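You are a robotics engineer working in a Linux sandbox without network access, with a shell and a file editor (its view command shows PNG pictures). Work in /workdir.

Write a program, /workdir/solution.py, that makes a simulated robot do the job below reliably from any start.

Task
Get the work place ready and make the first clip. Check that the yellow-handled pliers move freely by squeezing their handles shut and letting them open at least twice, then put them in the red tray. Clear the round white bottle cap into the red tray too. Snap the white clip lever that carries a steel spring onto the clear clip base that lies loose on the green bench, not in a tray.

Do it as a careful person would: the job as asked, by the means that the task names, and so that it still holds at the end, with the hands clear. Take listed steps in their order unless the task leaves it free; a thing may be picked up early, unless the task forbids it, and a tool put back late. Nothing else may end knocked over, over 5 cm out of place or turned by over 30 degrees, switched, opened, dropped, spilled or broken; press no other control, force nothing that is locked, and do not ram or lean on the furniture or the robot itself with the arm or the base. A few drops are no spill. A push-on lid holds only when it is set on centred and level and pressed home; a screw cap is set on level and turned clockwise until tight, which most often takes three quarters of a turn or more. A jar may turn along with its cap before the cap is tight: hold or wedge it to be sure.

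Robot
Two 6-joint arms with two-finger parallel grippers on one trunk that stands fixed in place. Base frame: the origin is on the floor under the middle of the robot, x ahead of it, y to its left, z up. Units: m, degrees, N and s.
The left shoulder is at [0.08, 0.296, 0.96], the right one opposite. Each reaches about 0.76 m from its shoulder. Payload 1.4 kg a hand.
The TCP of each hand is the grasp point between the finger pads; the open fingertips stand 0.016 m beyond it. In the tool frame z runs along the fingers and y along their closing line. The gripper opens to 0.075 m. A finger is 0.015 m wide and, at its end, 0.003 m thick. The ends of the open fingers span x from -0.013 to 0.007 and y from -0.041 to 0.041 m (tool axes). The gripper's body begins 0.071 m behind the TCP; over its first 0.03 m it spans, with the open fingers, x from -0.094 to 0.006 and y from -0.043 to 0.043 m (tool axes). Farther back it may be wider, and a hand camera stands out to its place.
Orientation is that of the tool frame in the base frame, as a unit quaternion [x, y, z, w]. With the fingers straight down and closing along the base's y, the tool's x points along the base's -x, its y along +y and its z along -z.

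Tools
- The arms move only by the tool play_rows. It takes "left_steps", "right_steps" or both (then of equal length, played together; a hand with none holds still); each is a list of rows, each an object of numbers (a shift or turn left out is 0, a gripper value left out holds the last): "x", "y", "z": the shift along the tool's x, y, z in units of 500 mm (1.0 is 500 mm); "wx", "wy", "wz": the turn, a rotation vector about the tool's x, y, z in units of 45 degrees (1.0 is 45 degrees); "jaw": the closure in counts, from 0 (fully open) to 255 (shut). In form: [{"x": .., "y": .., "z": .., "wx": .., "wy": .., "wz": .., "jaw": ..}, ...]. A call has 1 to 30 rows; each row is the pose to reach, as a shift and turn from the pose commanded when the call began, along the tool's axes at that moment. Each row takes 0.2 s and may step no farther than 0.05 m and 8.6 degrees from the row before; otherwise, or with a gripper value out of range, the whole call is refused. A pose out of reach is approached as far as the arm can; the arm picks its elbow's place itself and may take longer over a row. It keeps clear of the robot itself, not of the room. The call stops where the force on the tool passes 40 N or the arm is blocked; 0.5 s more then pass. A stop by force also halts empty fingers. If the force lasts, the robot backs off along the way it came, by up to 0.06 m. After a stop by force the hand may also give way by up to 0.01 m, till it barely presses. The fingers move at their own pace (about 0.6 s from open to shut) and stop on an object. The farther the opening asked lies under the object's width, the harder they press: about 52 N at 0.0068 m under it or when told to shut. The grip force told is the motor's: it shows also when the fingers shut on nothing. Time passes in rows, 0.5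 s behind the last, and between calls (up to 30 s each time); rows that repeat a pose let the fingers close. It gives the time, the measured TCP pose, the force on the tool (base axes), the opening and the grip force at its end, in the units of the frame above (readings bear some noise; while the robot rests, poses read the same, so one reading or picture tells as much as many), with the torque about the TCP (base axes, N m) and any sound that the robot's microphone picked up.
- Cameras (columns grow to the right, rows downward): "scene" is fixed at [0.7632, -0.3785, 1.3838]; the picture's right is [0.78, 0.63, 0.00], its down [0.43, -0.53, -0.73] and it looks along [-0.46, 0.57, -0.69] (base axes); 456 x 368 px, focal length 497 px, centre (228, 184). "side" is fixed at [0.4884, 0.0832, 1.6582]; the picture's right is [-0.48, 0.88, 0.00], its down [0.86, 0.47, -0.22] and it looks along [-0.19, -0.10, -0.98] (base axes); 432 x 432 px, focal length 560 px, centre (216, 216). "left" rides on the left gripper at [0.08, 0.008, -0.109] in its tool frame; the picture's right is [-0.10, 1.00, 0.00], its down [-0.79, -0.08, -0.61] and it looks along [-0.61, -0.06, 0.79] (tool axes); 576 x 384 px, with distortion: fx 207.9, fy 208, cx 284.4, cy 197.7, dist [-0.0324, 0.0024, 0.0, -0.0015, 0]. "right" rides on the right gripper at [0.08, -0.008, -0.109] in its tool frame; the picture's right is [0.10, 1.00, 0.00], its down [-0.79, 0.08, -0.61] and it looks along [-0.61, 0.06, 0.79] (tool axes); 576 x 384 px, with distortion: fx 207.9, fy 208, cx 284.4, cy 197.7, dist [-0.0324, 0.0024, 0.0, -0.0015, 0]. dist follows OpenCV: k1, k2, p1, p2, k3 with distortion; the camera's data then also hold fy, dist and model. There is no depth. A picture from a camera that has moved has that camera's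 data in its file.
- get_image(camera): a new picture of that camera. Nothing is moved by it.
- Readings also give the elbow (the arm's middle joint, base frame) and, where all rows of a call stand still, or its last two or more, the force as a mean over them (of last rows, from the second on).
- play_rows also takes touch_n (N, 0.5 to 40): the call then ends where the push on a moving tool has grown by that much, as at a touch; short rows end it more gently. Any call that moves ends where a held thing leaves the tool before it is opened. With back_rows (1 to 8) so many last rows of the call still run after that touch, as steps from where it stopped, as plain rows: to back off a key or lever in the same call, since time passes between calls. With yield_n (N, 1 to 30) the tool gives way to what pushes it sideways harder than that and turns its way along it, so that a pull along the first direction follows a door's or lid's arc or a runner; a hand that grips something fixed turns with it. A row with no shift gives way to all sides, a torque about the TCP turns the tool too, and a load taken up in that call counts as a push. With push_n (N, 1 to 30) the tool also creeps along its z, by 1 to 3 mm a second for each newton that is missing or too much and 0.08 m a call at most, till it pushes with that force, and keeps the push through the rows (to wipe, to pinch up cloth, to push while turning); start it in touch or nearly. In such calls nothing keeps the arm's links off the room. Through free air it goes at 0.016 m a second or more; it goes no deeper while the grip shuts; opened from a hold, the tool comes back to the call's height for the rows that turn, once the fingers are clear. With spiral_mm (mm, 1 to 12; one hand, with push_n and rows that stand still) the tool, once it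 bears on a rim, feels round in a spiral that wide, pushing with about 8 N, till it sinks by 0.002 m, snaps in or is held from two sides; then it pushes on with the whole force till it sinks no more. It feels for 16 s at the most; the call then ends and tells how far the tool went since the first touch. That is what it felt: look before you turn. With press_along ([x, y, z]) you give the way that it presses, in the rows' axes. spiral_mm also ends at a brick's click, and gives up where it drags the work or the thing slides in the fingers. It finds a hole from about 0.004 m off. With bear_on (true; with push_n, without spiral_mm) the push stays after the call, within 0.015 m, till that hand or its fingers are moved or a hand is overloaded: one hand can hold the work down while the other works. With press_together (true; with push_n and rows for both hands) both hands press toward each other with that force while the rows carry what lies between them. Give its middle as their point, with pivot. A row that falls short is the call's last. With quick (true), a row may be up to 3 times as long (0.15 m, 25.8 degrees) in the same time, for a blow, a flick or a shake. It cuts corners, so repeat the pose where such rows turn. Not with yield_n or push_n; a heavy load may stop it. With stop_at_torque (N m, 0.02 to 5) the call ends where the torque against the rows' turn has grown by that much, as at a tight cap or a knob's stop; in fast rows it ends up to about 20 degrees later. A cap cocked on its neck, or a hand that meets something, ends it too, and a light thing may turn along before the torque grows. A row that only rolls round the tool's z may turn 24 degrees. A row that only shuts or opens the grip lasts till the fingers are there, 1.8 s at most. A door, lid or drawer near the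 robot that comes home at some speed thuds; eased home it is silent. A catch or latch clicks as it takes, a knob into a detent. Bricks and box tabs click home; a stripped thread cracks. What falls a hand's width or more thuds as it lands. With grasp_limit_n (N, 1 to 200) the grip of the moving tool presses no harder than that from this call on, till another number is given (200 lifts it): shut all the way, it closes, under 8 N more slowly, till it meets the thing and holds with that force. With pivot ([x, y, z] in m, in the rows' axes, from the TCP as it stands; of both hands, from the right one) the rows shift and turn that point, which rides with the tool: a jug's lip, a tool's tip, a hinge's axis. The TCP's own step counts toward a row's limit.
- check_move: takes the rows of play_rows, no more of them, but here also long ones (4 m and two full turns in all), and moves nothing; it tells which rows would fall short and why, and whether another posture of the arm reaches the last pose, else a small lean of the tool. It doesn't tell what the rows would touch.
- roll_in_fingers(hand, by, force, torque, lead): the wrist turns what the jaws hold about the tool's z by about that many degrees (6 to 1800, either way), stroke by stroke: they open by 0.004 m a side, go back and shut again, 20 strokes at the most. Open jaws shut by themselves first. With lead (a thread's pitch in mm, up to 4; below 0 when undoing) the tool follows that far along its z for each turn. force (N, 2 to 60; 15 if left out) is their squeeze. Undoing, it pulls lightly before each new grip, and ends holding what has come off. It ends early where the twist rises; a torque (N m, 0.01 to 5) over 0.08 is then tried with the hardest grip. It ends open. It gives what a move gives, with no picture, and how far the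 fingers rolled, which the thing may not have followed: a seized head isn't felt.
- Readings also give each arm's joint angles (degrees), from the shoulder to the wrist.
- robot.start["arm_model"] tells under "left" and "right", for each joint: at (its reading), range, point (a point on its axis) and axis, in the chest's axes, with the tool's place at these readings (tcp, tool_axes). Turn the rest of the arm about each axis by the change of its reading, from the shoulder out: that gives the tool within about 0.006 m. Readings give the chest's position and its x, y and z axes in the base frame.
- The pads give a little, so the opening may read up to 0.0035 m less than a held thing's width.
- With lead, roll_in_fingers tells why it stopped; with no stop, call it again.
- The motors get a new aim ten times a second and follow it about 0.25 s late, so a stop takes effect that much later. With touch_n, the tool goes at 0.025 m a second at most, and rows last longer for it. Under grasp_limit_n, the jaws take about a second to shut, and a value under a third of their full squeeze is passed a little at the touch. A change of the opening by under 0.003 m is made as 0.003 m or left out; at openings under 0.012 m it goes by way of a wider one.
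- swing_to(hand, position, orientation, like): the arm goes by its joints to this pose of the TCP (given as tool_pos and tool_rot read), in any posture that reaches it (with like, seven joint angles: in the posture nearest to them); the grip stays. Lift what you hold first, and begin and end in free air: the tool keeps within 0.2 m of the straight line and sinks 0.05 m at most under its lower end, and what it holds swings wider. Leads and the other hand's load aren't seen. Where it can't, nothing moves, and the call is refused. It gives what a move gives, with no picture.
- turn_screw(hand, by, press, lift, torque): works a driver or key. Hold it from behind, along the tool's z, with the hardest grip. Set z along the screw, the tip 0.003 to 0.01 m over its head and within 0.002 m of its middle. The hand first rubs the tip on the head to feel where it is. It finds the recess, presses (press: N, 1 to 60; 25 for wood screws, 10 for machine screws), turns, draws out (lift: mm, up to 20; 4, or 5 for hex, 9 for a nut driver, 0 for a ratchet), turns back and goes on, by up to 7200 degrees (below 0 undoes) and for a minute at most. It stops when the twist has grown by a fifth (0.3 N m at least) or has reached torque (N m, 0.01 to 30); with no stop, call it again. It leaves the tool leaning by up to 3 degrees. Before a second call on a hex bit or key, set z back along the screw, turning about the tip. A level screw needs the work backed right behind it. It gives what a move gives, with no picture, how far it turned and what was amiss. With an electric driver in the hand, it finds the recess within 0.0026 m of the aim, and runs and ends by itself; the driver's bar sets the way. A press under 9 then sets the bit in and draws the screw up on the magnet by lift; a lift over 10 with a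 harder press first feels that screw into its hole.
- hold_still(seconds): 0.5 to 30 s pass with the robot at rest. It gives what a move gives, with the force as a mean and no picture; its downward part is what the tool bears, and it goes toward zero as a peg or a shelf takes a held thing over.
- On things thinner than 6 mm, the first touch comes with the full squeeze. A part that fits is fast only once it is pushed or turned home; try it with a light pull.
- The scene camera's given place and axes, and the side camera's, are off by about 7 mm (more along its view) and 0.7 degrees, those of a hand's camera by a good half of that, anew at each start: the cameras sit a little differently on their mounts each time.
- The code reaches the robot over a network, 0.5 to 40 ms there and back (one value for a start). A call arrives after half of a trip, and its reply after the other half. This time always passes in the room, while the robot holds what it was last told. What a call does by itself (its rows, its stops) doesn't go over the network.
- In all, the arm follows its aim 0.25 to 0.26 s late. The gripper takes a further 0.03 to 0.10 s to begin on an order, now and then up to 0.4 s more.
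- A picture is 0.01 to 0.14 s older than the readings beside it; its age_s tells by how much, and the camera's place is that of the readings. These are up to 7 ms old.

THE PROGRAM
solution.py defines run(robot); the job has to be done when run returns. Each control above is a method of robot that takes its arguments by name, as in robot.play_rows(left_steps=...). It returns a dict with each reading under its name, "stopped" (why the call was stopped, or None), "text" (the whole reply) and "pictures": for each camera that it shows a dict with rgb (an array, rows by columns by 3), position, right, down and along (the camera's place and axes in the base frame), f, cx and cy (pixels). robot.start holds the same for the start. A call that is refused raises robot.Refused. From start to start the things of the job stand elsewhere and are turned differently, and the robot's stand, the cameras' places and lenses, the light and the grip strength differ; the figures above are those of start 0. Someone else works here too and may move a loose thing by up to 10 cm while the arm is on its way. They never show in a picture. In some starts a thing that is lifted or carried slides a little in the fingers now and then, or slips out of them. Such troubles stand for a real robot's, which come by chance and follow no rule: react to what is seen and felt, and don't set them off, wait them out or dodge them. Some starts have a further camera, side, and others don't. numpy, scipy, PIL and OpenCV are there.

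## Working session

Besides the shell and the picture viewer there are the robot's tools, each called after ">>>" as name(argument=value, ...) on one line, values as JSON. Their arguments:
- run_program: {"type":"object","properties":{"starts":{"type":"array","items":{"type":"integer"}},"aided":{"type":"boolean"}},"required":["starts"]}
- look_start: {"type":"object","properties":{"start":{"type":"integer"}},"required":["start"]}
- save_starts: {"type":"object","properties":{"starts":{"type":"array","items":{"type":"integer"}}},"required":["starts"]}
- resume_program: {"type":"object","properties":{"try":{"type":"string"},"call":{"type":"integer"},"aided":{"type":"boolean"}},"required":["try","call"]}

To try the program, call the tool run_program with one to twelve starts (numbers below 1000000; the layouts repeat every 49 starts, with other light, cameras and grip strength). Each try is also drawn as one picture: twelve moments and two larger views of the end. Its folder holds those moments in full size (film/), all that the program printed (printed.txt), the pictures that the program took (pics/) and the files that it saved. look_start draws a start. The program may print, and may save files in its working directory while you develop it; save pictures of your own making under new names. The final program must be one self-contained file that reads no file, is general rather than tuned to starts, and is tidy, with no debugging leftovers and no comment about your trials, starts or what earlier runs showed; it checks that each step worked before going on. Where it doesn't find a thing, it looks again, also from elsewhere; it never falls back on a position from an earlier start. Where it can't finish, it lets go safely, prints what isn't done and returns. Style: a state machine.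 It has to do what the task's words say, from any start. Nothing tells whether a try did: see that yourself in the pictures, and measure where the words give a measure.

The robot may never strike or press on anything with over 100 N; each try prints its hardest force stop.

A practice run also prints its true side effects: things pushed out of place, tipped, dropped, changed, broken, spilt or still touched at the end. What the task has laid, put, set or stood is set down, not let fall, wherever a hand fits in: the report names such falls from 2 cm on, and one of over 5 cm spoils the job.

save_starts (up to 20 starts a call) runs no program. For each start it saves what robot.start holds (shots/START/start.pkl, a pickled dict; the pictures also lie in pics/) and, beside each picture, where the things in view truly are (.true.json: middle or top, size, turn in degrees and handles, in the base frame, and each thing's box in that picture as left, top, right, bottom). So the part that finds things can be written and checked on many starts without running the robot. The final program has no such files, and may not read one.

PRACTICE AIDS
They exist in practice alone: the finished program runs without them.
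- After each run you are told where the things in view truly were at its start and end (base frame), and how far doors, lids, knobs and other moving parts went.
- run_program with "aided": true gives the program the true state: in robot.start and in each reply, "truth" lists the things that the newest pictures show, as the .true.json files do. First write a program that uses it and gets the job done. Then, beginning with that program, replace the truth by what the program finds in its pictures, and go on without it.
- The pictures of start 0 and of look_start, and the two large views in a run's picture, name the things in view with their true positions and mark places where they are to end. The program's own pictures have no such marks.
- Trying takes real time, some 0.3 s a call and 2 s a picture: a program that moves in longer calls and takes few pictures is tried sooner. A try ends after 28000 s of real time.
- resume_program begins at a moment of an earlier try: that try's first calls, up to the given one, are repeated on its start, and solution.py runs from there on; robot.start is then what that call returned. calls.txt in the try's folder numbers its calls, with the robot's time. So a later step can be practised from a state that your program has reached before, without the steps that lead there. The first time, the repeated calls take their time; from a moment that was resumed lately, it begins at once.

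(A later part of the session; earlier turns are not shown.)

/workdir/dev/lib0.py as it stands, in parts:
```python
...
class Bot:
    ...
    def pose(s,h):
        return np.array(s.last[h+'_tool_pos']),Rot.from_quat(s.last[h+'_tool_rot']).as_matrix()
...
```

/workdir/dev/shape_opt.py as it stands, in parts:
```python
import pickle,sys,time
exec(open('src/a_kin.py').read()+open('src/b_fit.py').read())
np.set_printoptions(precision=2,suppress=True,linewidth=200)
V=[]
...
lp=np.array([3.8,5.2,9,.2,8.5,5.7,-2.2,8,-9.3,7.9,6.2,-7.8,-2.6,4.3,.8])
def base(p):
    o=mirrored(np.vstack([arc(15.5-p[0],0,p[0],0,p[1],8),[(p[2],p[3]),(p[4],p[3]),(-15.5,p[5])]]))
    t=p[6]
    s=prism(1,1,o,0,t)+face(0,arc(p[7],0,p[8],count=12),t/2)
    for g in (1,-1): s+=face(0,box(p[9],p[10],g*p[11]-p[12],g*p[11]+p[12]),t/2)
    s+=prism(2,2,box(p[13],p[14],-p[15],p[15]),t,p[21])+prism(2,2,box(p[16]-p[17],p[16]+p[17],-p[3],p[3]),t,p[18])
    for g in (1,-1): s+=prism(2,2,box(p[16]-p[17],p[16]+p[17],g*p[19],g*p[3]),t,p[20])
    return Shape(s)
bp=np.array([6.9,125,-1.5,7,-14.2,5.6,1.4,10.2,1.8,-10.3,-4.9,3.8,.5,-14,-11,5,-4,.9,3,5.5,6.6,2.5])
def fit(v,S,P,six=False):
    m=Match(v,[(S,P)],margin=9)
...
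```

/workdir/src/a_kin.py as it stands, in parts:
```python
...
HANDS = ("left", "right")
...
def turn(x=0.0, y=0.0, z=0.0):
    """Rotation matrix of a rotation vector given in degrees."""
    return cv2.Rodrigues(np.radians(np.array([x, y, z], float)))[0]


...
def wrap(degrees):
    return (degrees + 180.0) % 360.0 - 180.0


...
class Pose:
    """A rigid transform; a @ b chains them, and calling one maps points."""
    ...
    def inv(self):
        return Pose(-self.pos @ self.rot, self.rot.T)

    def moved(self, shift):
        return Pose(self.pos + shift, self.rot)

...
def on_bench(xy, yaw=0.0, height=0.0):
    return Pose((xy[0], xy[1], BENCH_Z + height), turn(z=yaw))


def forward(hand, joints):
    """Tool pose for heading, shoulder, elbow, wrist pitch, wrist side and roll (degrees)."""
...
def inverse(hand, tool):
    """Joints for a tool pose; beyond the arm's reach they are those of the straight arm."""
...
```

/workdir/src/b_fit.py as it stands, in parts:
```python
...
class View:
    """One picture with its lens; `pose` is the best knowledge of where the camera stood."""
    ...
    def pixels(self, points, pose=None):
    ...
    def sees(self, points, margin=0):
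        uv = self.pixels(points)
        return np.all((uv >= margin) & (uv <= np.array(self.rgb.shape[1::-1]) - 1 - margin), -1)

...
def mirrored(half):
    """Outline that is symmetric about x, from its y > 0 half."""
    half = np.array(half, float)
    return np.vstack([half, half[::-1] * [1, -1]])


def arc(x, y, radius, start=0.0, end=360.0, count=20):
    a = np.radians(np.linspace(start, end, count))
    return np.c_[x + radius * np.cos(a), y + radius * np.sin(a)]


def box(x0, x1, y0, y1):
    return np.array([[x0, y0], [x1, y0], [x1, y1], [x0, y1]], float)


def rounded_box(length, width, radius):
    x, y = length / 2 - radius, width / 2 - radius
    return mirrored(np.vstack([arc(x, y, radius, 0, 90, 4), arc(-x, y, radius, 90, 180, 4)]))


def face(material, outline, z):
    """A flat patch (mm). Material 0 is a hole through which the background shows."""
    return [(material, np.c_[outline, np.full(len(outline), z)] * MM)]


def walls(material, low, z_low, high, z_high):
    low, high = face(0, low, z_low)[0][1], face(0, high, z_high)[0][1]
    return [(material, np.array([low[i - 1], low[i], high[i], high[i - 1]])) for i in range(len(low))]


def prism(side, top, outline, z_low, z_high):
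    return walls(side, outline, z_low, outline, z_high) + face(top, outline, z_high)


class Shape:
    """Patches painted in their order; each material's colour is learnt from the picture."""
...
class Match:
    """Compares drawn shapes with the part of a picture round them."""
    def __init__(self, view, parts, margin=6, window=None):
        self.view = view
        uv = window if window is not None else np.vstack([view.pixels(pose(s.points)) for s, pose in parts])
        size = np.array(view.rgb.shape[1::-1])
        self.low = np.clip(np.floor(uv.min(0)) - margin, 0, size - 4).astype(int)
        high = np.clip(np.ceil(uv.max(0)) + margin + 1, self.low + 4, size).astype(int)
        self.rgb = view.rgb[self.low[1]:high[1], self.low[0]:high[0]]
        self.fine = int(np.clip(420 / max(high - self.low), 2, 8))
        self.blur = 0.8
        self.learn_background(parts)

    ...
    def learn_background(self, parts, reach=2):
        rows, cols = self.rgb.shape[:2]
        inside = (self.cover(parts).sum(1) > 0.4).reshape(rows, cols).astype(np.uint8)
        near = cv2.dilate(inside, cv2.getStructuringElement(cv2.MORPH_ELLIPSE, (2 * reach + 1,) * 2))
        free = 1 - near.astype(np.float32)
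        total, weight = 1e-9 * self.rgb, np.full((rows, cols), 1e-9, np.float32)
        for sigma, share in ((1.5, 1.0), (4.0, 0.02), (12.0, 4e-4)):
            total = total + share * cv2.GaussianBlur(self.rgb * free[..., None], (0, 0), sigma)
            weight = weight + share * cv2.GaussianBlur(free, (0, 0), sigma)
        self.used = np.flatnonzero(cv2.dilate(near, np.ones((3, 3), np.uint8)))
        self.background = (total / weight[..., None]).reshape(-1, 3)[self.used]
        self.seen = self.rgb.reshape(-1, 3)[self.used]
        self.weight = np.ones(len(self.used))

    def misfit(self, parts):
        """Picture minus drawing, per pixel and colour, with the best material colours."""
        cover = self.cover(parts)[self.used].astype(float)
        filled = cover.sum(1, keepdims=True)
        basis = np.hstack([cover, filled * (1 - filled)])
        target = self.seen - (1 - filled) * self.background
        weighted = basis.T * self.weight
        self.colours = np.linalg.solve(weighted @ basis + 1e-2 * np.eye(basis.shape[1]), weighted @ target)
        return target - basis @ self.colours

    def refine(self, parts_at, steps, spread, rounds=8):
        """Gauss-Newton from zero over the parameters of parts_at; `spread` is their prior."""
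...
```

View /workdir/dev/a.png

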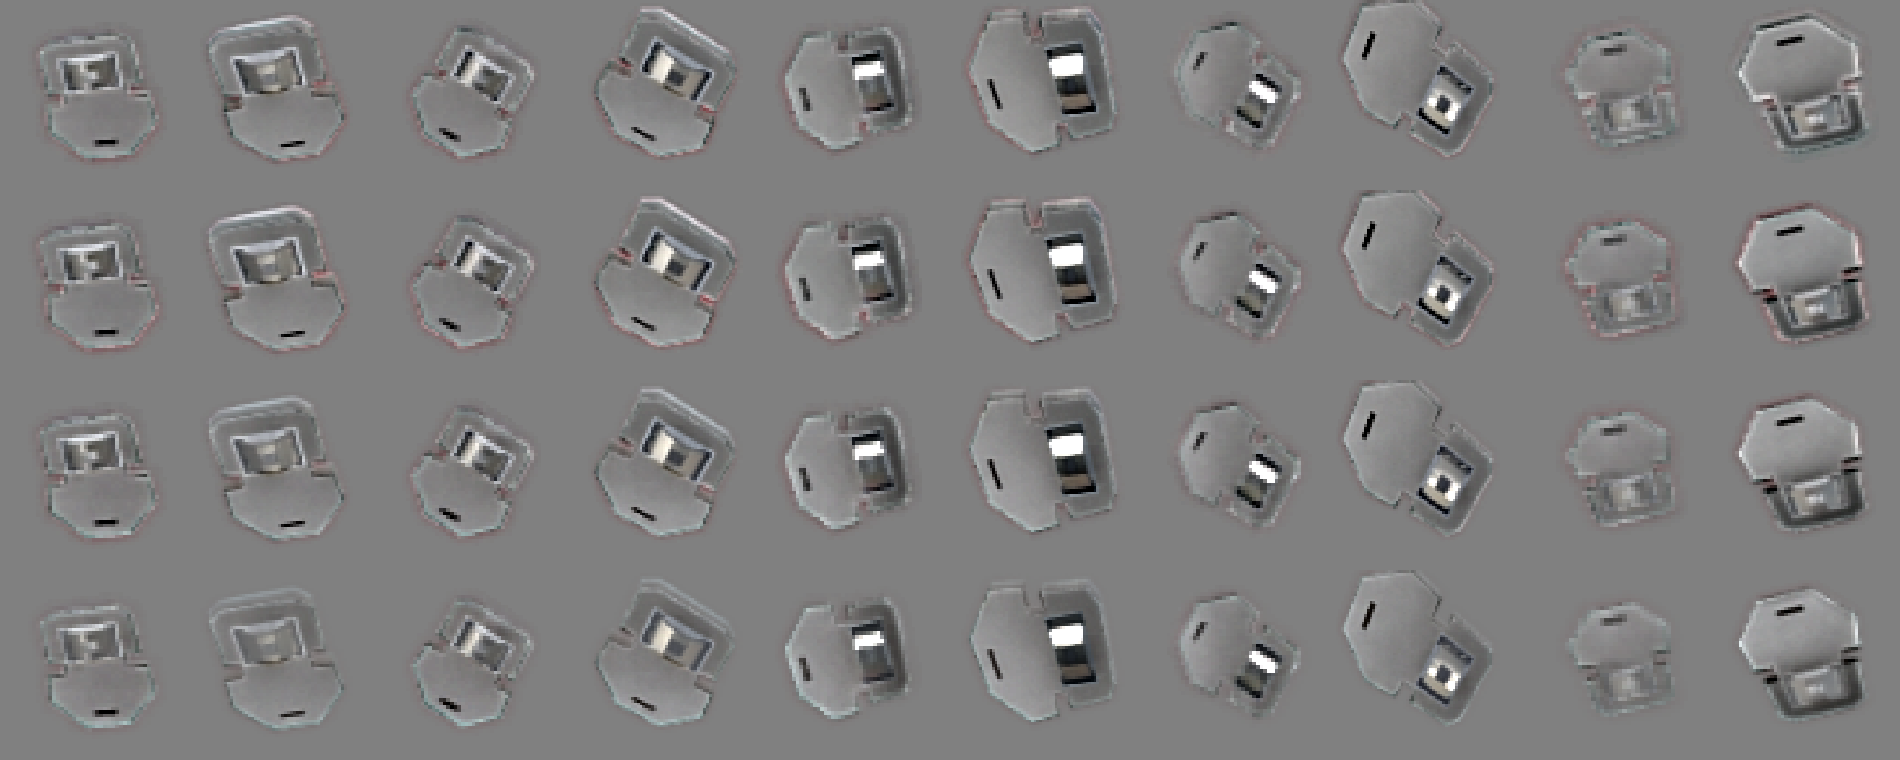

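```bash
cd /workdir; python3 - <<'E'
s=open('src/b_fit.py').read()
s=s.replace("basis = np.hstack([cover, filled * (1 - filled)])","basis = np.hstack([cover, filled * self.slant])")
s=s.replace("""        self.weight = np.ones(len(self.used))

    def misfit""","""        self.slant = np.c_[self.used // cols / rows, self.used % cols / cols] - 0.5
        self.weight = np.ones(len(self.used))

    def misfit""")
s=s.replace("self.blur = 0.8","self.blur = 0.6")
open('src/b_fit.py','w').write(s)
E
cat > dev/shape3.py <<'E'
src=open('dev/shape_opt.py').read().split("def fit(")[0]
exec(src)
def lever(p):
    a=[(p[15],p[0]),(p[1],p[2]),(p[3],p[4]),(p[3],p[5]),(p[6],p[5]),(p[6],p[7]),(p[8],p[9]),(-p[15],p[10])]
    return Shape(prism(2,1,mirrored(a),-p[14],p[14])+face(3,box(p[11],p[12],-p[13],p[13]),p[14])+face(4,box(p[16]-.3,p[16]+.3,-2,2),p[14]))
lp=np.array([3.96,5.13,9.15,-0.06,8.53,5.45,-2.54,7.71,-9.61,7.3,5.41,-8.36,-2.16,4.78,0.78,11,8])
bp=np.array([6.84,129.12,-0.91,6.87,-14.2,4.95,1.49,10.21,2.19,-11.17,-4.98,3.83,0.73,-14.46,-11.66,4.74,-3.98,0.64,3.25,6.56,6.33,2.62])
def fit(v,S,P,n):
    m=Match(v,[(S,P)],margin=9)
    ray=(P.pos-v.pose.pos); ray/=np.linalg.norm(ray)
    def at(x):
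        x=np.r_[x,np.zeros(7-len(x))]; m.blur=.55*np.exp(x[3])
        return [(S,Pose(P.pos+[x[0],x[1],0]+ray*x[4],turn(z=x[2])@P.rot@turn(x[5],x[6])))]
    x=m.refine(at,[.0002,.0002,1,.15,.002,2,2][:n],[.01,.01,20,1,.02,10,10][:n],rounds=12)
    return m,at(x)[0][1],x
for mk,p,P0,vs in ((lever,lp,Pose([.416,.161,.7545],turn(z=-135)@turn(y=13)),V[13:]),(base,bp,on_bench([.419,.057],157,.001),V[:13])):
    Ps=[P0]*len(vs)
    for it in range(5):
        S=mk(p); F=[fit(v,S,P,4) for v,P in zip(vs,Ps)]; Ps=[f[1] for f in F]
        for m,P,_ in F:
            r=np.linalg.norm(m.misfit([(S,P)]),axis=1); m.weight=1/(1+(r/20)**2)
        def res(p): S=mk(p); return np.concatenate([(m.misfit([(S,P)])*np.sqrt(m.weight)[:,None]).ravel() for m,P,_ in F])
        for j in range(2):
            st=np.where(np.abs(p)>50,2,.15)
            r=res(p); J=np.array([(res(p+d)-res(p-d))/2 for d in np.diag(st)]).T
            p=p+st*np.clip(np.linalg.solve(J.T@J+np.eye(len(p))*2000,-J.T@r),-3,3)
    print(p)
    for v,P in zip(vs,Ps):
        m5,Q5,x5=fit(v,mk(p),P,5); m,Q,x=fit(v,mk(p),P,7); print('q %.3f blur %.2f dz5 %.1f dz7 %.1f yaw %.1f'%(m.quality,m.blur,(Q5.pos-P0.pos)[2]*1000,(Q.pos-P0.pos)[2]*1000,wrap(P.yaw-P0.yaw)),x[5:],(v.pose.pos-P.pos)@P.rot*1000)
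E
python3 dev/shape3.py
```

```text
[ 3.99  5.36  9.38  0.05  8.77  5.62 -2.64  7.93 -9.95  7.59  5.56 -8.19 -2.38  4.68  0.41 11.38  8.55]
q 0.985 blur 0.39 dz5 0.8 dz7 0.7 yaw 0.1 [ 0.71 -0.35] [-62.58  20.52 140.81]
q 0.977 blur 0.44 dz5 0.0 dz7 -0.0 yaw -0.1 [0.47 0.05] [-78.32  17.82  87.97]
q 0.981 blur 0.40 dz5 0.6 dz7 0.6 yaw -0.2 [ 0.05 -0.16] [-65.74   1.04 143.37]
q 0.972 blur 0.47 dz5 -0.1 dz7 -0.6 yaw -0.0 [ 0.83 -0.49] [-73.59 -21.57  91.82]
q 0.939 blur 0.42 dz5 0.4 dz7 0.4 yaw 0.2 [ 0.19 -0.54] [-50.61 -21.08 145.18]
q 0.930 blur 0.46 dz5 0.7 dz7 0.4 yaw -0.1 [ 0.15 -0.54] [-36.29 -49.73  98.  ]
q 0.932 blur 0.43 dz5 0.8 dz7 0.3 yaw 0.1 [ 2.18 -0.6 ] [-29.34 -22.7  175.15]
q 0.975 blur 0.42 dz5 0.3 dz7 0.2 yaw 0.0 [ 0.4  -0.21] [  4.43 -45.16 107.72]
q 0.990 blur 0.43 dz5 0.4 dz7 0.5 yaw 0.4 [ 2.23 -0.34] [ 52.85 -11.3  166.13]
q 0.990 blur 0.47 dz5 0.3 dz7 0.3 yaw 0.0 [ 1.31 -0.26] [ 59.55 -13.69 115.02]
[  7.01 127.59  -1.05   7.1  -14.23   5.22   2.2   10.22   1.94 -10.83  -5.44   3.82   0.41 -14.58 -11.43   4.79  -4.     0.89   3.39   6.65   6.09   2.63]
q 0.983 blur 0.28 dz5 1.1 dz7 1.1 yaw 0.2 [1.15 0.24] [ 45.16 -17.19 124.46]
q 0.975 blur 0.25 dz5 1.1 dz7 1.6 yaw -0.2 [-1.33 -0.16] [ 18.54 -46.32 126.57]
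q 0.982 blur 0.27 dz5 2.3 dz7 2.2 yaw 0.1 [0.21 0.11] [-20.17   5.63 171.67]
q 0.975 blur 0.26 dz5 0.8 dz7 1.5 yaw 0.2 [-2.69  0.78] [-19.51 -45.2  124.47]
q 0.981 blur 0.33 dz5 2.7 dz7 2.7 yaw 0.3 [-1.19 -0.08] [-15.86  11.73 169.8 ]
q 0.978 blur 0.21 dz5 0.7 dz7 0.7 yaw 0.3 [-0.25  0.08] [-42.99 -27.86 125.02]
q 0.686 blur 1.90 dz5 -9.1 dz7 -26.6 yaw -3.2 [42.13 29.32] [ 56.47  -8.65 107.39]
q 0.982 blur 0.25 dz5 2.3 dz7 2.3 yaw -0.0 [-0.49  1.14] [  2.71 -30.3  158.61]
q 0.971 blur 0.18 dz5 1.2 dz7 1.7 yaw 0.0 [-1.79 -0.48] [ 26.05 -48.98 110.21]
q 0.982 blur 0.32 dz5 1.3 dz7 1.4 yaw 0.8 [ 1.17 -0.96] [ 28.95  11.1  152.04]
q 0.847 blur 1.39 dz5 -6.8 dz7 -17.8 yaw -3.3 [31.61 18.99] [ 44.97  35.15 107.88]
q 0.977 blur 0.37 dz5 2.0 dz7 1.9 yaw 0.7 [-0.34 -1.36] [ 14.92  31.05 145.98]
q 0.958 blur 0.28 dz5 0.2 dz7 0.8 yaw -2.4 [4.6 1.8] [ 11.93  58.97 103.12]
```

```bash
cd /workdir; python3 - <<'E'
s=open('dev/shape3.py').read()
s=s.replace("def fit(v,S,P,n):","""def base(p):
    o=mirrored(np.vstack([arc(p[22]-p[0],0,p[0],0,p[1],8),[(p[2],p[3]),(p[4],p[3]),(-p[22],p[5])]]))
    t=p[6]
    s=face(1,o,0)+face(1,o,t)+walls(2,o,0,o,t)+face(0,arc(p[7],0,p[8],count=12),t/2)
    for g in (1,-1): s+=face(0,box(p[9],p[10],g*p[11]-p[12],g*p[11]+p[12]),t/2)
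    s+=prism(3,3,box(p[13],p[14],-p[15],p[15]),t,p[21])+prism(3,3,box(p[16]-p[17],p[16]+p[17],-p[3],p[3]),t,p[18])
    for g in (1,-1): s+=prism(4,4,box(p[16]-p[17],p[16]+p[17],g*p[19],g*p[3]),t,p[20])
    return Shape(s)
bp=np.r_[bp,15.6]; bp[19]=5.8; bp[12]=.5; bp[17]=.8
def fit(v,S,P,n):""")
s=s.replace("m.blur=.55*np.exp(x[3])","m.blur=.3+.25*np.exp(x[3])").replace("[.0002,.0002,1,.15,","[.0002,.0002,1,.3,")
s=s.replace("((lever,lp,Pose([.416,.161,.7545],turn(z=-135)@turn(y=13)),V[13:]),(base,bp,on_bench([.419,.057],157,.001),V[:13]))","[(base,bp,on_bench([.419,.057],157,.001),V[:13])]")
s=s.replace("Ps=[P0]*len(vs)","Ps=[fit(v,mk(p),fit(v,mk(p),P0.moved([-.001,-.002,0]),3)[1],3)[1] for v in vs]")
open('dev/shape3.py','w').write(s)
E
python3 dev/shape3.py
```

```text
[  7.06 127.67  -1.05   7.12 -14.29   5.02   1.58  10.24   1.88 -10.71  -5.26   3.83   0.38 -14.54 -11.53   4.77  -4.     0.82   3.37   5.89   6.1    2.33  15.76]
q 0.987 blur 0.40 dz5 0.3 dz7 0.1 yaw 0.1 [0.82 0.45] [ 45.25 -17.22 124.46]
q 0.983 blur 0.39 dz5 0.2 dz7 0.0 yaw -0.3 [ 1.13 -0.26] [ 18.66 -46.42 126.57]
q 0.984 blur 0.38 dz5 0.6 dz7 0.6 yaw 0.2 [-0.08  0.56] [-20.18   5.66 171.67]
q 0.982 blur 0.35 dz5 0.1 dz7 -0.1 yaw 0.1 [0.59 0.58] [-19.48 -45.35 124.47]
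q 0.983 blur 0.37 dz5 1.1 dz7 0.5 yaw 0.1 [ 1.36 -1.52] [-15.98  11.69 169.8 ]
q 0.983 blur 0.40 dz5 -0.7 dz7 -0.7 yaw 0.2 [0.29 0.01] [-43.1  -27.99 125.02]
q 0.983 blur 0.40 dz5 1.1 dz7 0.7 yaw 0.0 [0.51 0.66] [ 55.65 -16.69 107.39]
q 0.982 blur 0.41 dz5 0.3 dz7 0.2 yaw 0.0 [-0.23  0.08] [  2.71 -30.38 158.61]
q 0.980 blur 0.38 dz5 0.7 dz7 0.0 yaw -0.1 [1.45 0.62] [ 26.28 -49.06 110.21]
q 0.983 blur 0.38 dz5 -0.2 dz7 -0.5 yaw 0.8 [2.25 1.09] [ 29.13  11.1  152.04]
q 0.988 blur 0.41 dz5 0.5 dz7 0.1 yaw 0.5 [-0.07  0.85] [ 46.92  27.27 107.88]
q 0.981 blur 0.36 dz5 0.4 dz7 0.9 yaw 0.8 [ 1.69 -0.54] [ 15.    31.1  145.98]
q 0.972 blur 0.36 dz5 -0.4 dz7 -0.7 yaw 0.7 [-0.66  0.69] [ 14.97  55.47 103.12]
```

```bash
cd /workdir; cat > dev/shape4.py <<'E'
import pickle,sys,time
exec(open('src/a_kin.py').read()+open('src/b_fit.py').read())
np.set_printoptions(precision=1,suppress=True,linewidth=200)
V=[]
for d in ['005_start3','007_start3']:
    for n,k,r in pickle.load(open(f'runs/{d}/log.pkl','rb')):
        if 'left_tool_pos' in r: last=r
        if n=='get_image':
            v=View('left',r['pictures']['left'])
            tool=Pose(last['left_tool_pos'],Rotation.from_quat(last['left_tool_rot']).as_matrix())
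            v.pose=(forward('left',inverse('left',tool)+[-1.33,-0.67,0.74,1.47,2.73,-5.87])@Pose([.0003,.0042,0],turn(0,.21,-.05))@tool.inv()@v.told).moved([.0105,-.0035,0])
            V.append(v)
def rod(material, spine, z):
    spine=np.array(spine,float); t=np.gradient(spine[:,:2],axis=0); n=t[:,::-1]*[-1,1]/np.linalg.norm(t,axis=1,keepdims=True)
    out=[]
    for a in np.radians([-60,-30,0,30,60]):
        w=n*spine[:,2:]*np.cos(a)
        out+=face(material,np.vstack([spine[:,:2]+w,(spine[:,:2]-w)[::-1]]),z+4.7*np.sin(a))
    return out
def pliers(p):
    sp=np.array([(p[0],p[1],p[2]),(22,p[3],p[4]),(31,p[5],p[6]),(41,p[7],p[8]),(51,p[9],p[10]),(61,p[11],p[12]),(p[13],p[14],p[15])])
    s=prism(1,1,mirrored([(16,p[16]),(13,p[17]),(3,p[18]),(-10,p[19]),(-p[20],p[21]),(-p[20],p[22]),(-p[23],1)]),3,7)
    return Shape(s+rod(2,sp,5)+rod(2,sp*[1,-1,1],5))
pp=np.array([15,8.5,4.5,16,5,22.5,5,27,5,28.7,5,28,4.7,74,24.5,3.5,4,11,7,10,44,9,7,9.])
def tray(p):
    top=rounded_box(p[0],p[1],p[2])
    return Shape(walls(1,rounded_box(p[3],p[4],p[2]-2),0,top,28)+face(2,top,28)+face(3,rounded_box(p[0]-2*p[5],p[1]-2*p[5],p[2]-p[5]),28))
tp=np.array([110,85,10,100,75,2.])
def cap(p): return Shape(prism(2,1,arc(0,0,p[0]),0,p[1]))
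def fit(v,S,P):
    m=Match(v,[(S,P)],margin=9)
    at=lambda x:[(S,Pose(P.pos+[x[0],x[1],0],turn(z=x[2])@P.rot))]
    x=m.refine(at,[.0005,.0005,.7],[.01,.01,20],rounds=12)
    return m,at(x)[0][1],x
for mk,p,P0 in ((pliers,pp,on_bench([.3425,.166],-113.5)),(tray,tp,on_bench([.491,-.026],-140)),(cap,np.array([14.3,11]),on_bench([.576,-.099]))):
    vs=[v for v in V if v.sees(P0(mk(p).points),5).all() and v.pixels(P0(mk(p).points))[:,1].max()<172][:10]
    Ps=[fit(v,mk(p),P0)[1] for v in vs]
    for it in range(4):
        S=mk(p); F=[fit(v,S,P) for v,P in zip(vs,Ps)]; Ps=[f[1] for f in F]
        for m,P,_ in F:
            r=np.linalg.norm(m.misfit([(S,P)]),axis=1); m.weight=1/(1+(r/30)**2)
        def res(p): S=mk(p); return np.concatenate([(m.misfit([(S,P)])*np.sqrt(m.weight)[:,None]).ravel() for m,P,_ in F])
        st=p*0+.5
        r=res(p); J=np.array([(res(p+d)-res(p-d))/2 for d in np.diag(st)]).T
        p=p+st*np.clip(np.linalg.solve(J.T@J+np.eye(len(p))*2000,-J.T@r),-3,3)
    print(p)
    for m,P,x in F: print('%.2f'%m.quality,(P.pos-P0.pos)*1000,wrap(P.yaw-P0.yaw).round(1),end=' | ')
    print()
# fingertips: mean picture
for h in HANDS:
    A=[]
    for i in range(49):
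        s=pickle.load(open(f'shots/{i}/start.pkl','rb')); c=s['pictures'][h]; v=View(h,c)
        tool=Pose(s[h+'_tool_pos'],Rotation.from_quat(s[h+'_tool_rot']).as_matrix()); m=tool.inv()@v.told
        A.append(np.r_[m.pos*1000,m.rot.T.ravel()*1000,c['f'],c['cx'],c['cy'],s[h+'_finger_gap']*1000])
    print(np.mean(A,0),np.std(A,0))
ims=[]
for i in range(12):
    s=pickle.load(open(f'shots/{i}/start.pkl','rb'))
    ims.append(cv2.resize(s['pictures'][HANDS[i%2]]['rgb'][155:235,200:370],None,fx=2.7,fy=2.7))
cv2.imwrite('dev/a.png',np.vstack([np.hstack(ims[i:i+4]) for i in (0,4,8)])[...,::-1])
E
python3 dev/shape4.py
```

```text
[15.1  8.3  4.1 16.1  5.  22.7  4.5 26.9  4.4 28.7  4.3 28.3  4.1 73.7 24.9  2.6  4.1 11.2  6.7  9.4 42.9  7.3  8.6  6.1]
0.89 [-3.3 -1.   0. ] 1.6 | 0.89 [-0.4  1.6  0. ] 1.3 | 0.78 [-3.8 -1.   0. ] 1.1 | 0.88 [-2.3  1.1  0. ] 1.5 | 0.75 [ 0.8 -0.2  0. ] 1.8 | 0.85 [-1.1  1.5  0. ] 2.0 | 
[111.8  87.4  10.9 100.5  74.    5.4]
0.93 [ 3.4 -2.9  0. ] 0.1 | 0.93 [ 2. -3.  0.] -0.1 | 0.94 [ 0.4 -5.9  0. ] 0.1 | 0.93 [ 1.1 -5.2  0. ] -0.2 | 0.93 [ 2.7 -2.7  0. ] 0.3 | 0.91 [ 1.6 -5.1  0. ] -0.0 | 0.93 [ 1.5 -6.6  0. ] 0.2 | 
[14.6 11. ]
0.99 [ 5.4 -7.   0. ] -0.4 | 0.99 [ 3.5 -5.8  0. ] -5.1 | 0.99 [ 5.7 -9.4  0. ] 9.5 | 0.99 [ 6.3 -9.9  0. ] -10.5 | 0.99 [ 4.2 -9.   0. ] 17.6 | 0.99 [ 4.3 -8.4  0. ] 1.0 | -0.99 [-1.9  1.3  0. ] 2.3 | 1.00 [ 7.8 -8.3  0. ] -18.2 | 0.99 [  5.5 -11.5   0. ] -18.2 | 0.99 [ 5.1 -9.   0. ] 1.1 | 
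[  80.3    7.7 -108.3  -97.4  995.2    0.2 -787.   -76.9 -612.1 -609.2  -59.8  790.8  207.9  284.4  197.7   75. ] [1.5 1.3 0.3 1.2 0.1 1.1 0.8 1.2 1.  1.  1.2 0.7 0.  0.  0.  0.1]
[  80.1   -7.8 -109.3   96.8  995.3   -0.2 -787.1   76.5 -612.1 -609.2   59.4  790.8  207.9  284.4  197.7   75. ] [0.6 0.4 0.4 1.  0.1 1.  0.7 1.  1.  1.  1.  0.7 0.  0.  0.  0.1]
```

View /workdir/dev/a.png

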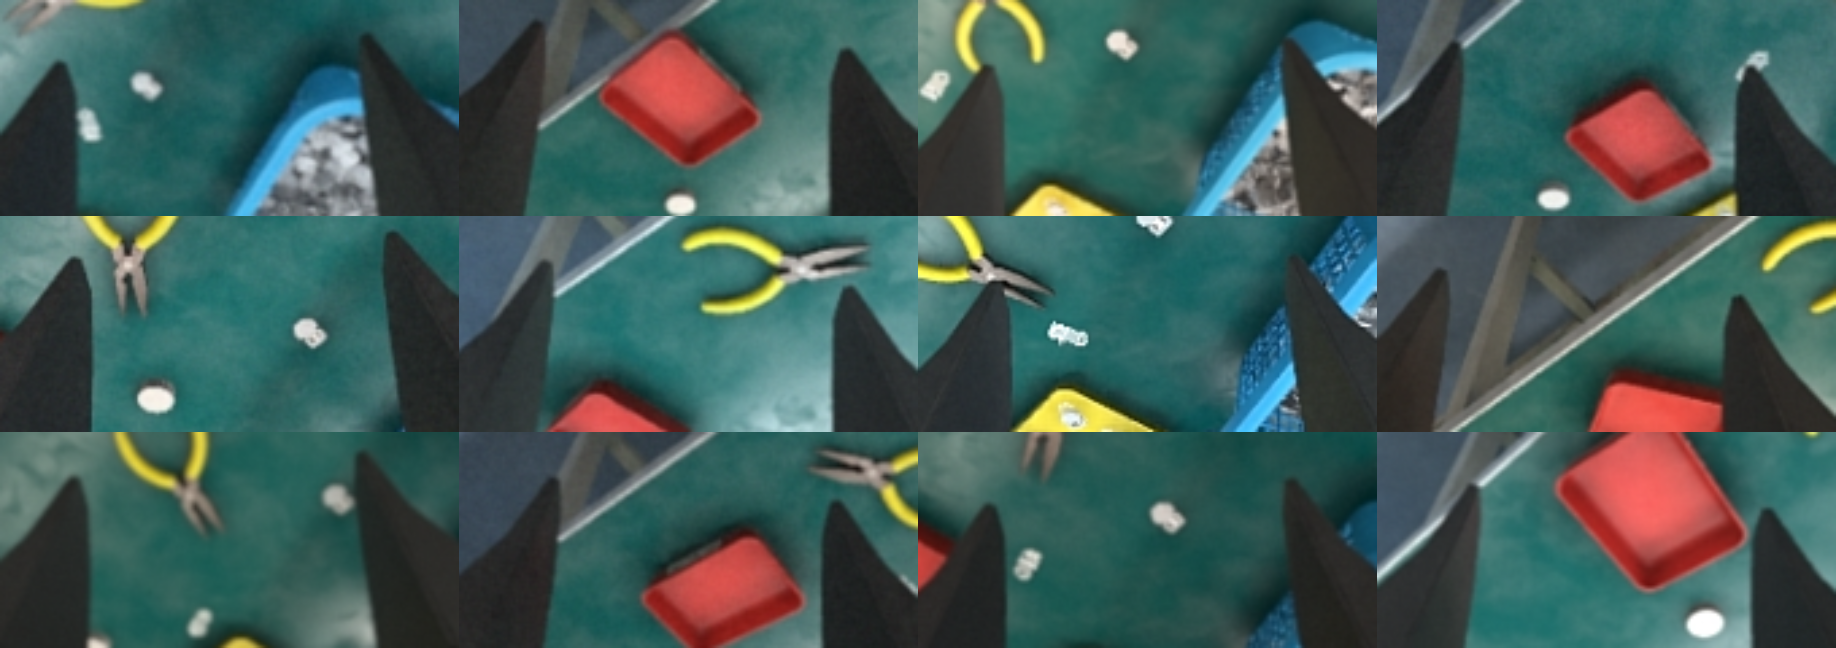

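```bash
cd /workdir; ls -la . src dev runs; cat src/a_kin.py
```

```text
.:
total 40
drwxr-xr-x  8 agent agent 4096 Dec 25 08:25 .
drwxr-xr-x 22 root  root  4096 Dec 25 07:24 ..
drwxr-xr-x  2 agent agent 4096 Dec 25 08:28 dev
drwxr-xr-x  2 agent agent 4096 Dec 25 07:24 pics
drwxr-xr-x  8 agent agent 4096 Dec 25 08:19 runs
drwxr-xr-x 51 agent agent 4096 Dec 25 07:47 shots
-rw-r--r--  1 agent agent 4980 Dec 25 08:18 solution.py
drwxr-xr-x  2 agent agent 4096 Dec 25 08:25 src
drwxr-xr-x  3 agent agent 4096 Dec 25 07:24 start0

dev:
total 8640
drwxr-xr-x 2 agent agent    4096 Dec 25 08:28 .
drwxr-xr-x 8 agent agent    4096 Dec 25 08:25 ..
-rw-r--r-- 1 agent agent 1265093 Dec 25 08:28 a.png
-rw-r--r-- 1 agent agent 1343585 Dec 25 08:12 b.png
-rw-r--r-- 1 agent agent    1579 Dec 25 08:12 close.py
-rw-r--r-- 1 agent agent     951 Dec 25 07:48 crops.py
-rw-r--r-- 1 agent agent     729 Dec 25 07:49 e1.py
-rw-r--r-- 1 agent agent     821 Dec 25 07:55 e2.py
-rw-r--r-- 1 agent agent     826 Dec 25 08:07 e3.py
-rw-r--r-- 1 agent agent     759 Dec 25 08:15 e4.py
-rw-r--r-- 1 agent agent    1382 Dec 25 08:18 e5.py
-rw-r--r-- 1 agent agent    1580 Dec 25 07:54 err0.py
-rw-r--r-- 1 agent agent    3598 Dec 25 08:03 err1.py
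-rw-r--r-- 1 agent agent    1089 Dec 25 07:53 kin_fit.py
-rw-r--r-- 1 agent agent 1207522 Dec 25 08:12 l.png
-rw-r--r-- 1 agent agent    3598 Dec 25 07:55 lib0.py
-rw-r--r-- 1 agent agent 3329510 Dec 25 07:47 m1.png
-rw-r--r-- 1 agent agent 1608319 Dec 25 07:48 m2.png
-rw-r--r-- 1 agent agent     511 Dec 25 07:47 mont.py
-rw-r--r-- 1 agent agent     945 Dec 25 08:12 pl.py
-rw-r--r-- 1 agent agent    1456 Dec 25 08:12 seat.py
-rw-r--r-- 1 agent agent    1533 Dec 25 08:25 shape2.py
-rw-r--r-- 1 agent agent    2512 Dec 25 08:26 shape3.py
-rw-r--r-- 1 agent agent    3508 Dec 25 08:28 shape4.py
-rw-r--r-- 1 agent agent    2735 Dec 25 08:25 shape_opt.py
-rw-r--r-- 1 agent agent    1409 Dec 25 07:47 summ.py

runs:
total 32
drwxr-xr-x 8 agent agent 4096 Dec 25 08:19 .
drwxr-xr-x 8 agent agent 4096 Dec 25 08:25 ..
drwxr-xr-x 4 agent agent 4096 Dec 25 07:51 004_start0
drwxr-xr-x 4 agent agent 4096 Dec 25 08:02 005_start3
drwxr-xr-x 4 agent agent 4096 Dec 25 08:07 006_start3
drwxr-xr-x 4 agent agent 4096 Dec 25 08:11 007_start3
drwxr-xr-x 4 agent agent 4096 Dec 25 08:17 008_start7
drwxr-xr-x 4 agent agent 4096 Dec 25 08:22 009_start9

src:
total 20
drwxr-xr-x 2 agent agent 4096 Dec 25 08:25 .
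drwxr-xr-x 8 agent agent 4096 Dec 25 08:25 ..
-rw-r--r-- 1 agent agent 3435 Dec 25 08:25 a_kin.py
-rw-r--r-- 1 agent agent 7937 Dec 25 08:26 b_fit.py
import cv2
import numpy as np
from scipy.optimize import least_squares
from scipy.spatial.transform import Rotation

MM = 1e-3
UP = np.array([0.0, 0.0, 1.0])
BENCH_Z = 0.75
HANDS = ("left", "right")

# ---------------------------------------------------------------- kinematics

ARM_ROOT = {"left": np.array([0.06, 0.3, 0.9598]), "right": np.array([0.06, -0.3, 0.9598])}
SHOULDER_OUT, UPPER_ARM, WRIST_LINK = 0.02, 0.264, 0.074
FOREARM = np.array([0.245, 0.0, 0.06])
WRIST_TO_TCP = np.array([0.044, 0.0, 0.1663])
FINGERS_DOWN = np.diag([-1.0, 1.0, -1.0])
FULL_GAP = 0.075
TIP_Z = 0.016


def turn(x=0.0, y=0.0, z=0.0):
    """Rotation matrix of a rotation vector given in degrees."""
    return cv2.Rodrigues(np.radians(np.array([x, y, z], float)))[0]


def turn_of(rot):
    return Rotation.from_matrix(rot).as_rotvec(degrees=True)


def wrap(degrees):
    return (degrees + 180.0) % 360.0 - 180.0


def heading(vector):
    return np.degrees(np.arctan2(vector[1], vector[0]))


class Pose:
    """A rigid transform; a @ b chains them, and calling one maps points."""

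    def __init__(self, pos=(0.0, 0.0, 0.0), rot=None):
        self.pos = np.array(pos, float)
        self.rot = np.eye(3) if rot is None else rot

    def __matmul__(self, other):
        return Pose(self(other.pos), self.rot @ other.rot)

    def __call__(self, points):
        return np.asarray(points) @ self.rot.T + self.pos

    def inv(self):
        return Pose(-self.pos @ self.rot, self.rot.T)

    def moved(self, shift):
        return Pose(self.pos + shift, self.rot)

    @property
    def yaw(self):
        return heading(self.rot[:, 0])


def on_bench(xy, yaw=0.0, height=0.0):
    return Pose((xy[0], xy[1], BENCH_Z + height), turn(z=yaw))


def forward(hand, joints):
    """Tool pose for heading, shoulder, elbow, wrist pitch, wrist side and roll (degrees)."""
    swing, shoulder, elbow, pitch, side, roll = joints
    plane, lean = turn(z=swing), turn(y=shoulder + elbow + pitch - 180)
    wrist = (SHOULDER_OUT * np.eye(3)[0] + UPPER_ARM * turn(y=shoulder)[:, 2]
             + turn(y=shoulder + elbow - 90) @ FOREARM - WRIST_LINK * lean[:, 2])
    rot = plane @ lean @ turn(x=side) @ turn(z=roll) @ FINGERS_DOWN
    return Pose(ARM_ROOT[hand] + plane @ wrist + rot @ WRIST_TO_TCP, rot)


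def inverse(hand, tool):
    """Joints for a tool pose; beyond the arm's reach they are those of the straight arm."""
    wrist = tool.pos - tool.rot @ WRIST_TO_TCP - ARM_ROOT[hand]
    swing = heading(wrist)
    m = turn(z=-swing) @ tool.rot @ FINGERS_DOWN
    lean, side, roll = np.arctan2(m[0, 2], m[2, 2]), np.arcsin(-m[1, 2]), np.arctan2(m[1, 0], m[1, 1])
    out = np.hypot(*wrist[:2]) - SHOULDER_OUT + WRIST_LINK * np.sin(lean)
    up = wrist[2] + WRIST_LINK * np.cos(lean)
    fore = np.linalg.norm(FOREARM)
    bend = np.arccos(np.clip((out ** 2 + up ** 2 - UPPER_ARM ** 2 - fore ** 2) / (2 * UPPER_ARM * fore), -1, 1))
    shoulder = np.arctan2(out, up) - np.arctan2(fore * np.sin(bend), UPPER_ARM + fore * np.cos(bend))
    elbow = bend + np.arctan2(FOREARM[2], FOREARM[0])
    return np.r_[swing, np.degrees([shoulder, elbow, lean + np.pi - shoulder - elbow, side, roll])]


def joint_room(joints):
    """Degrees left before the nearest joint stop or the straight elbow."""
    _, shoulder, elbow, pitch, side, roll = joints
    return min(118 - shoulder, (elbow - 20) / 2, 170 - elbow, 88 - abs(pitch), 88 - abs(side), 118 - abs(roll))
```

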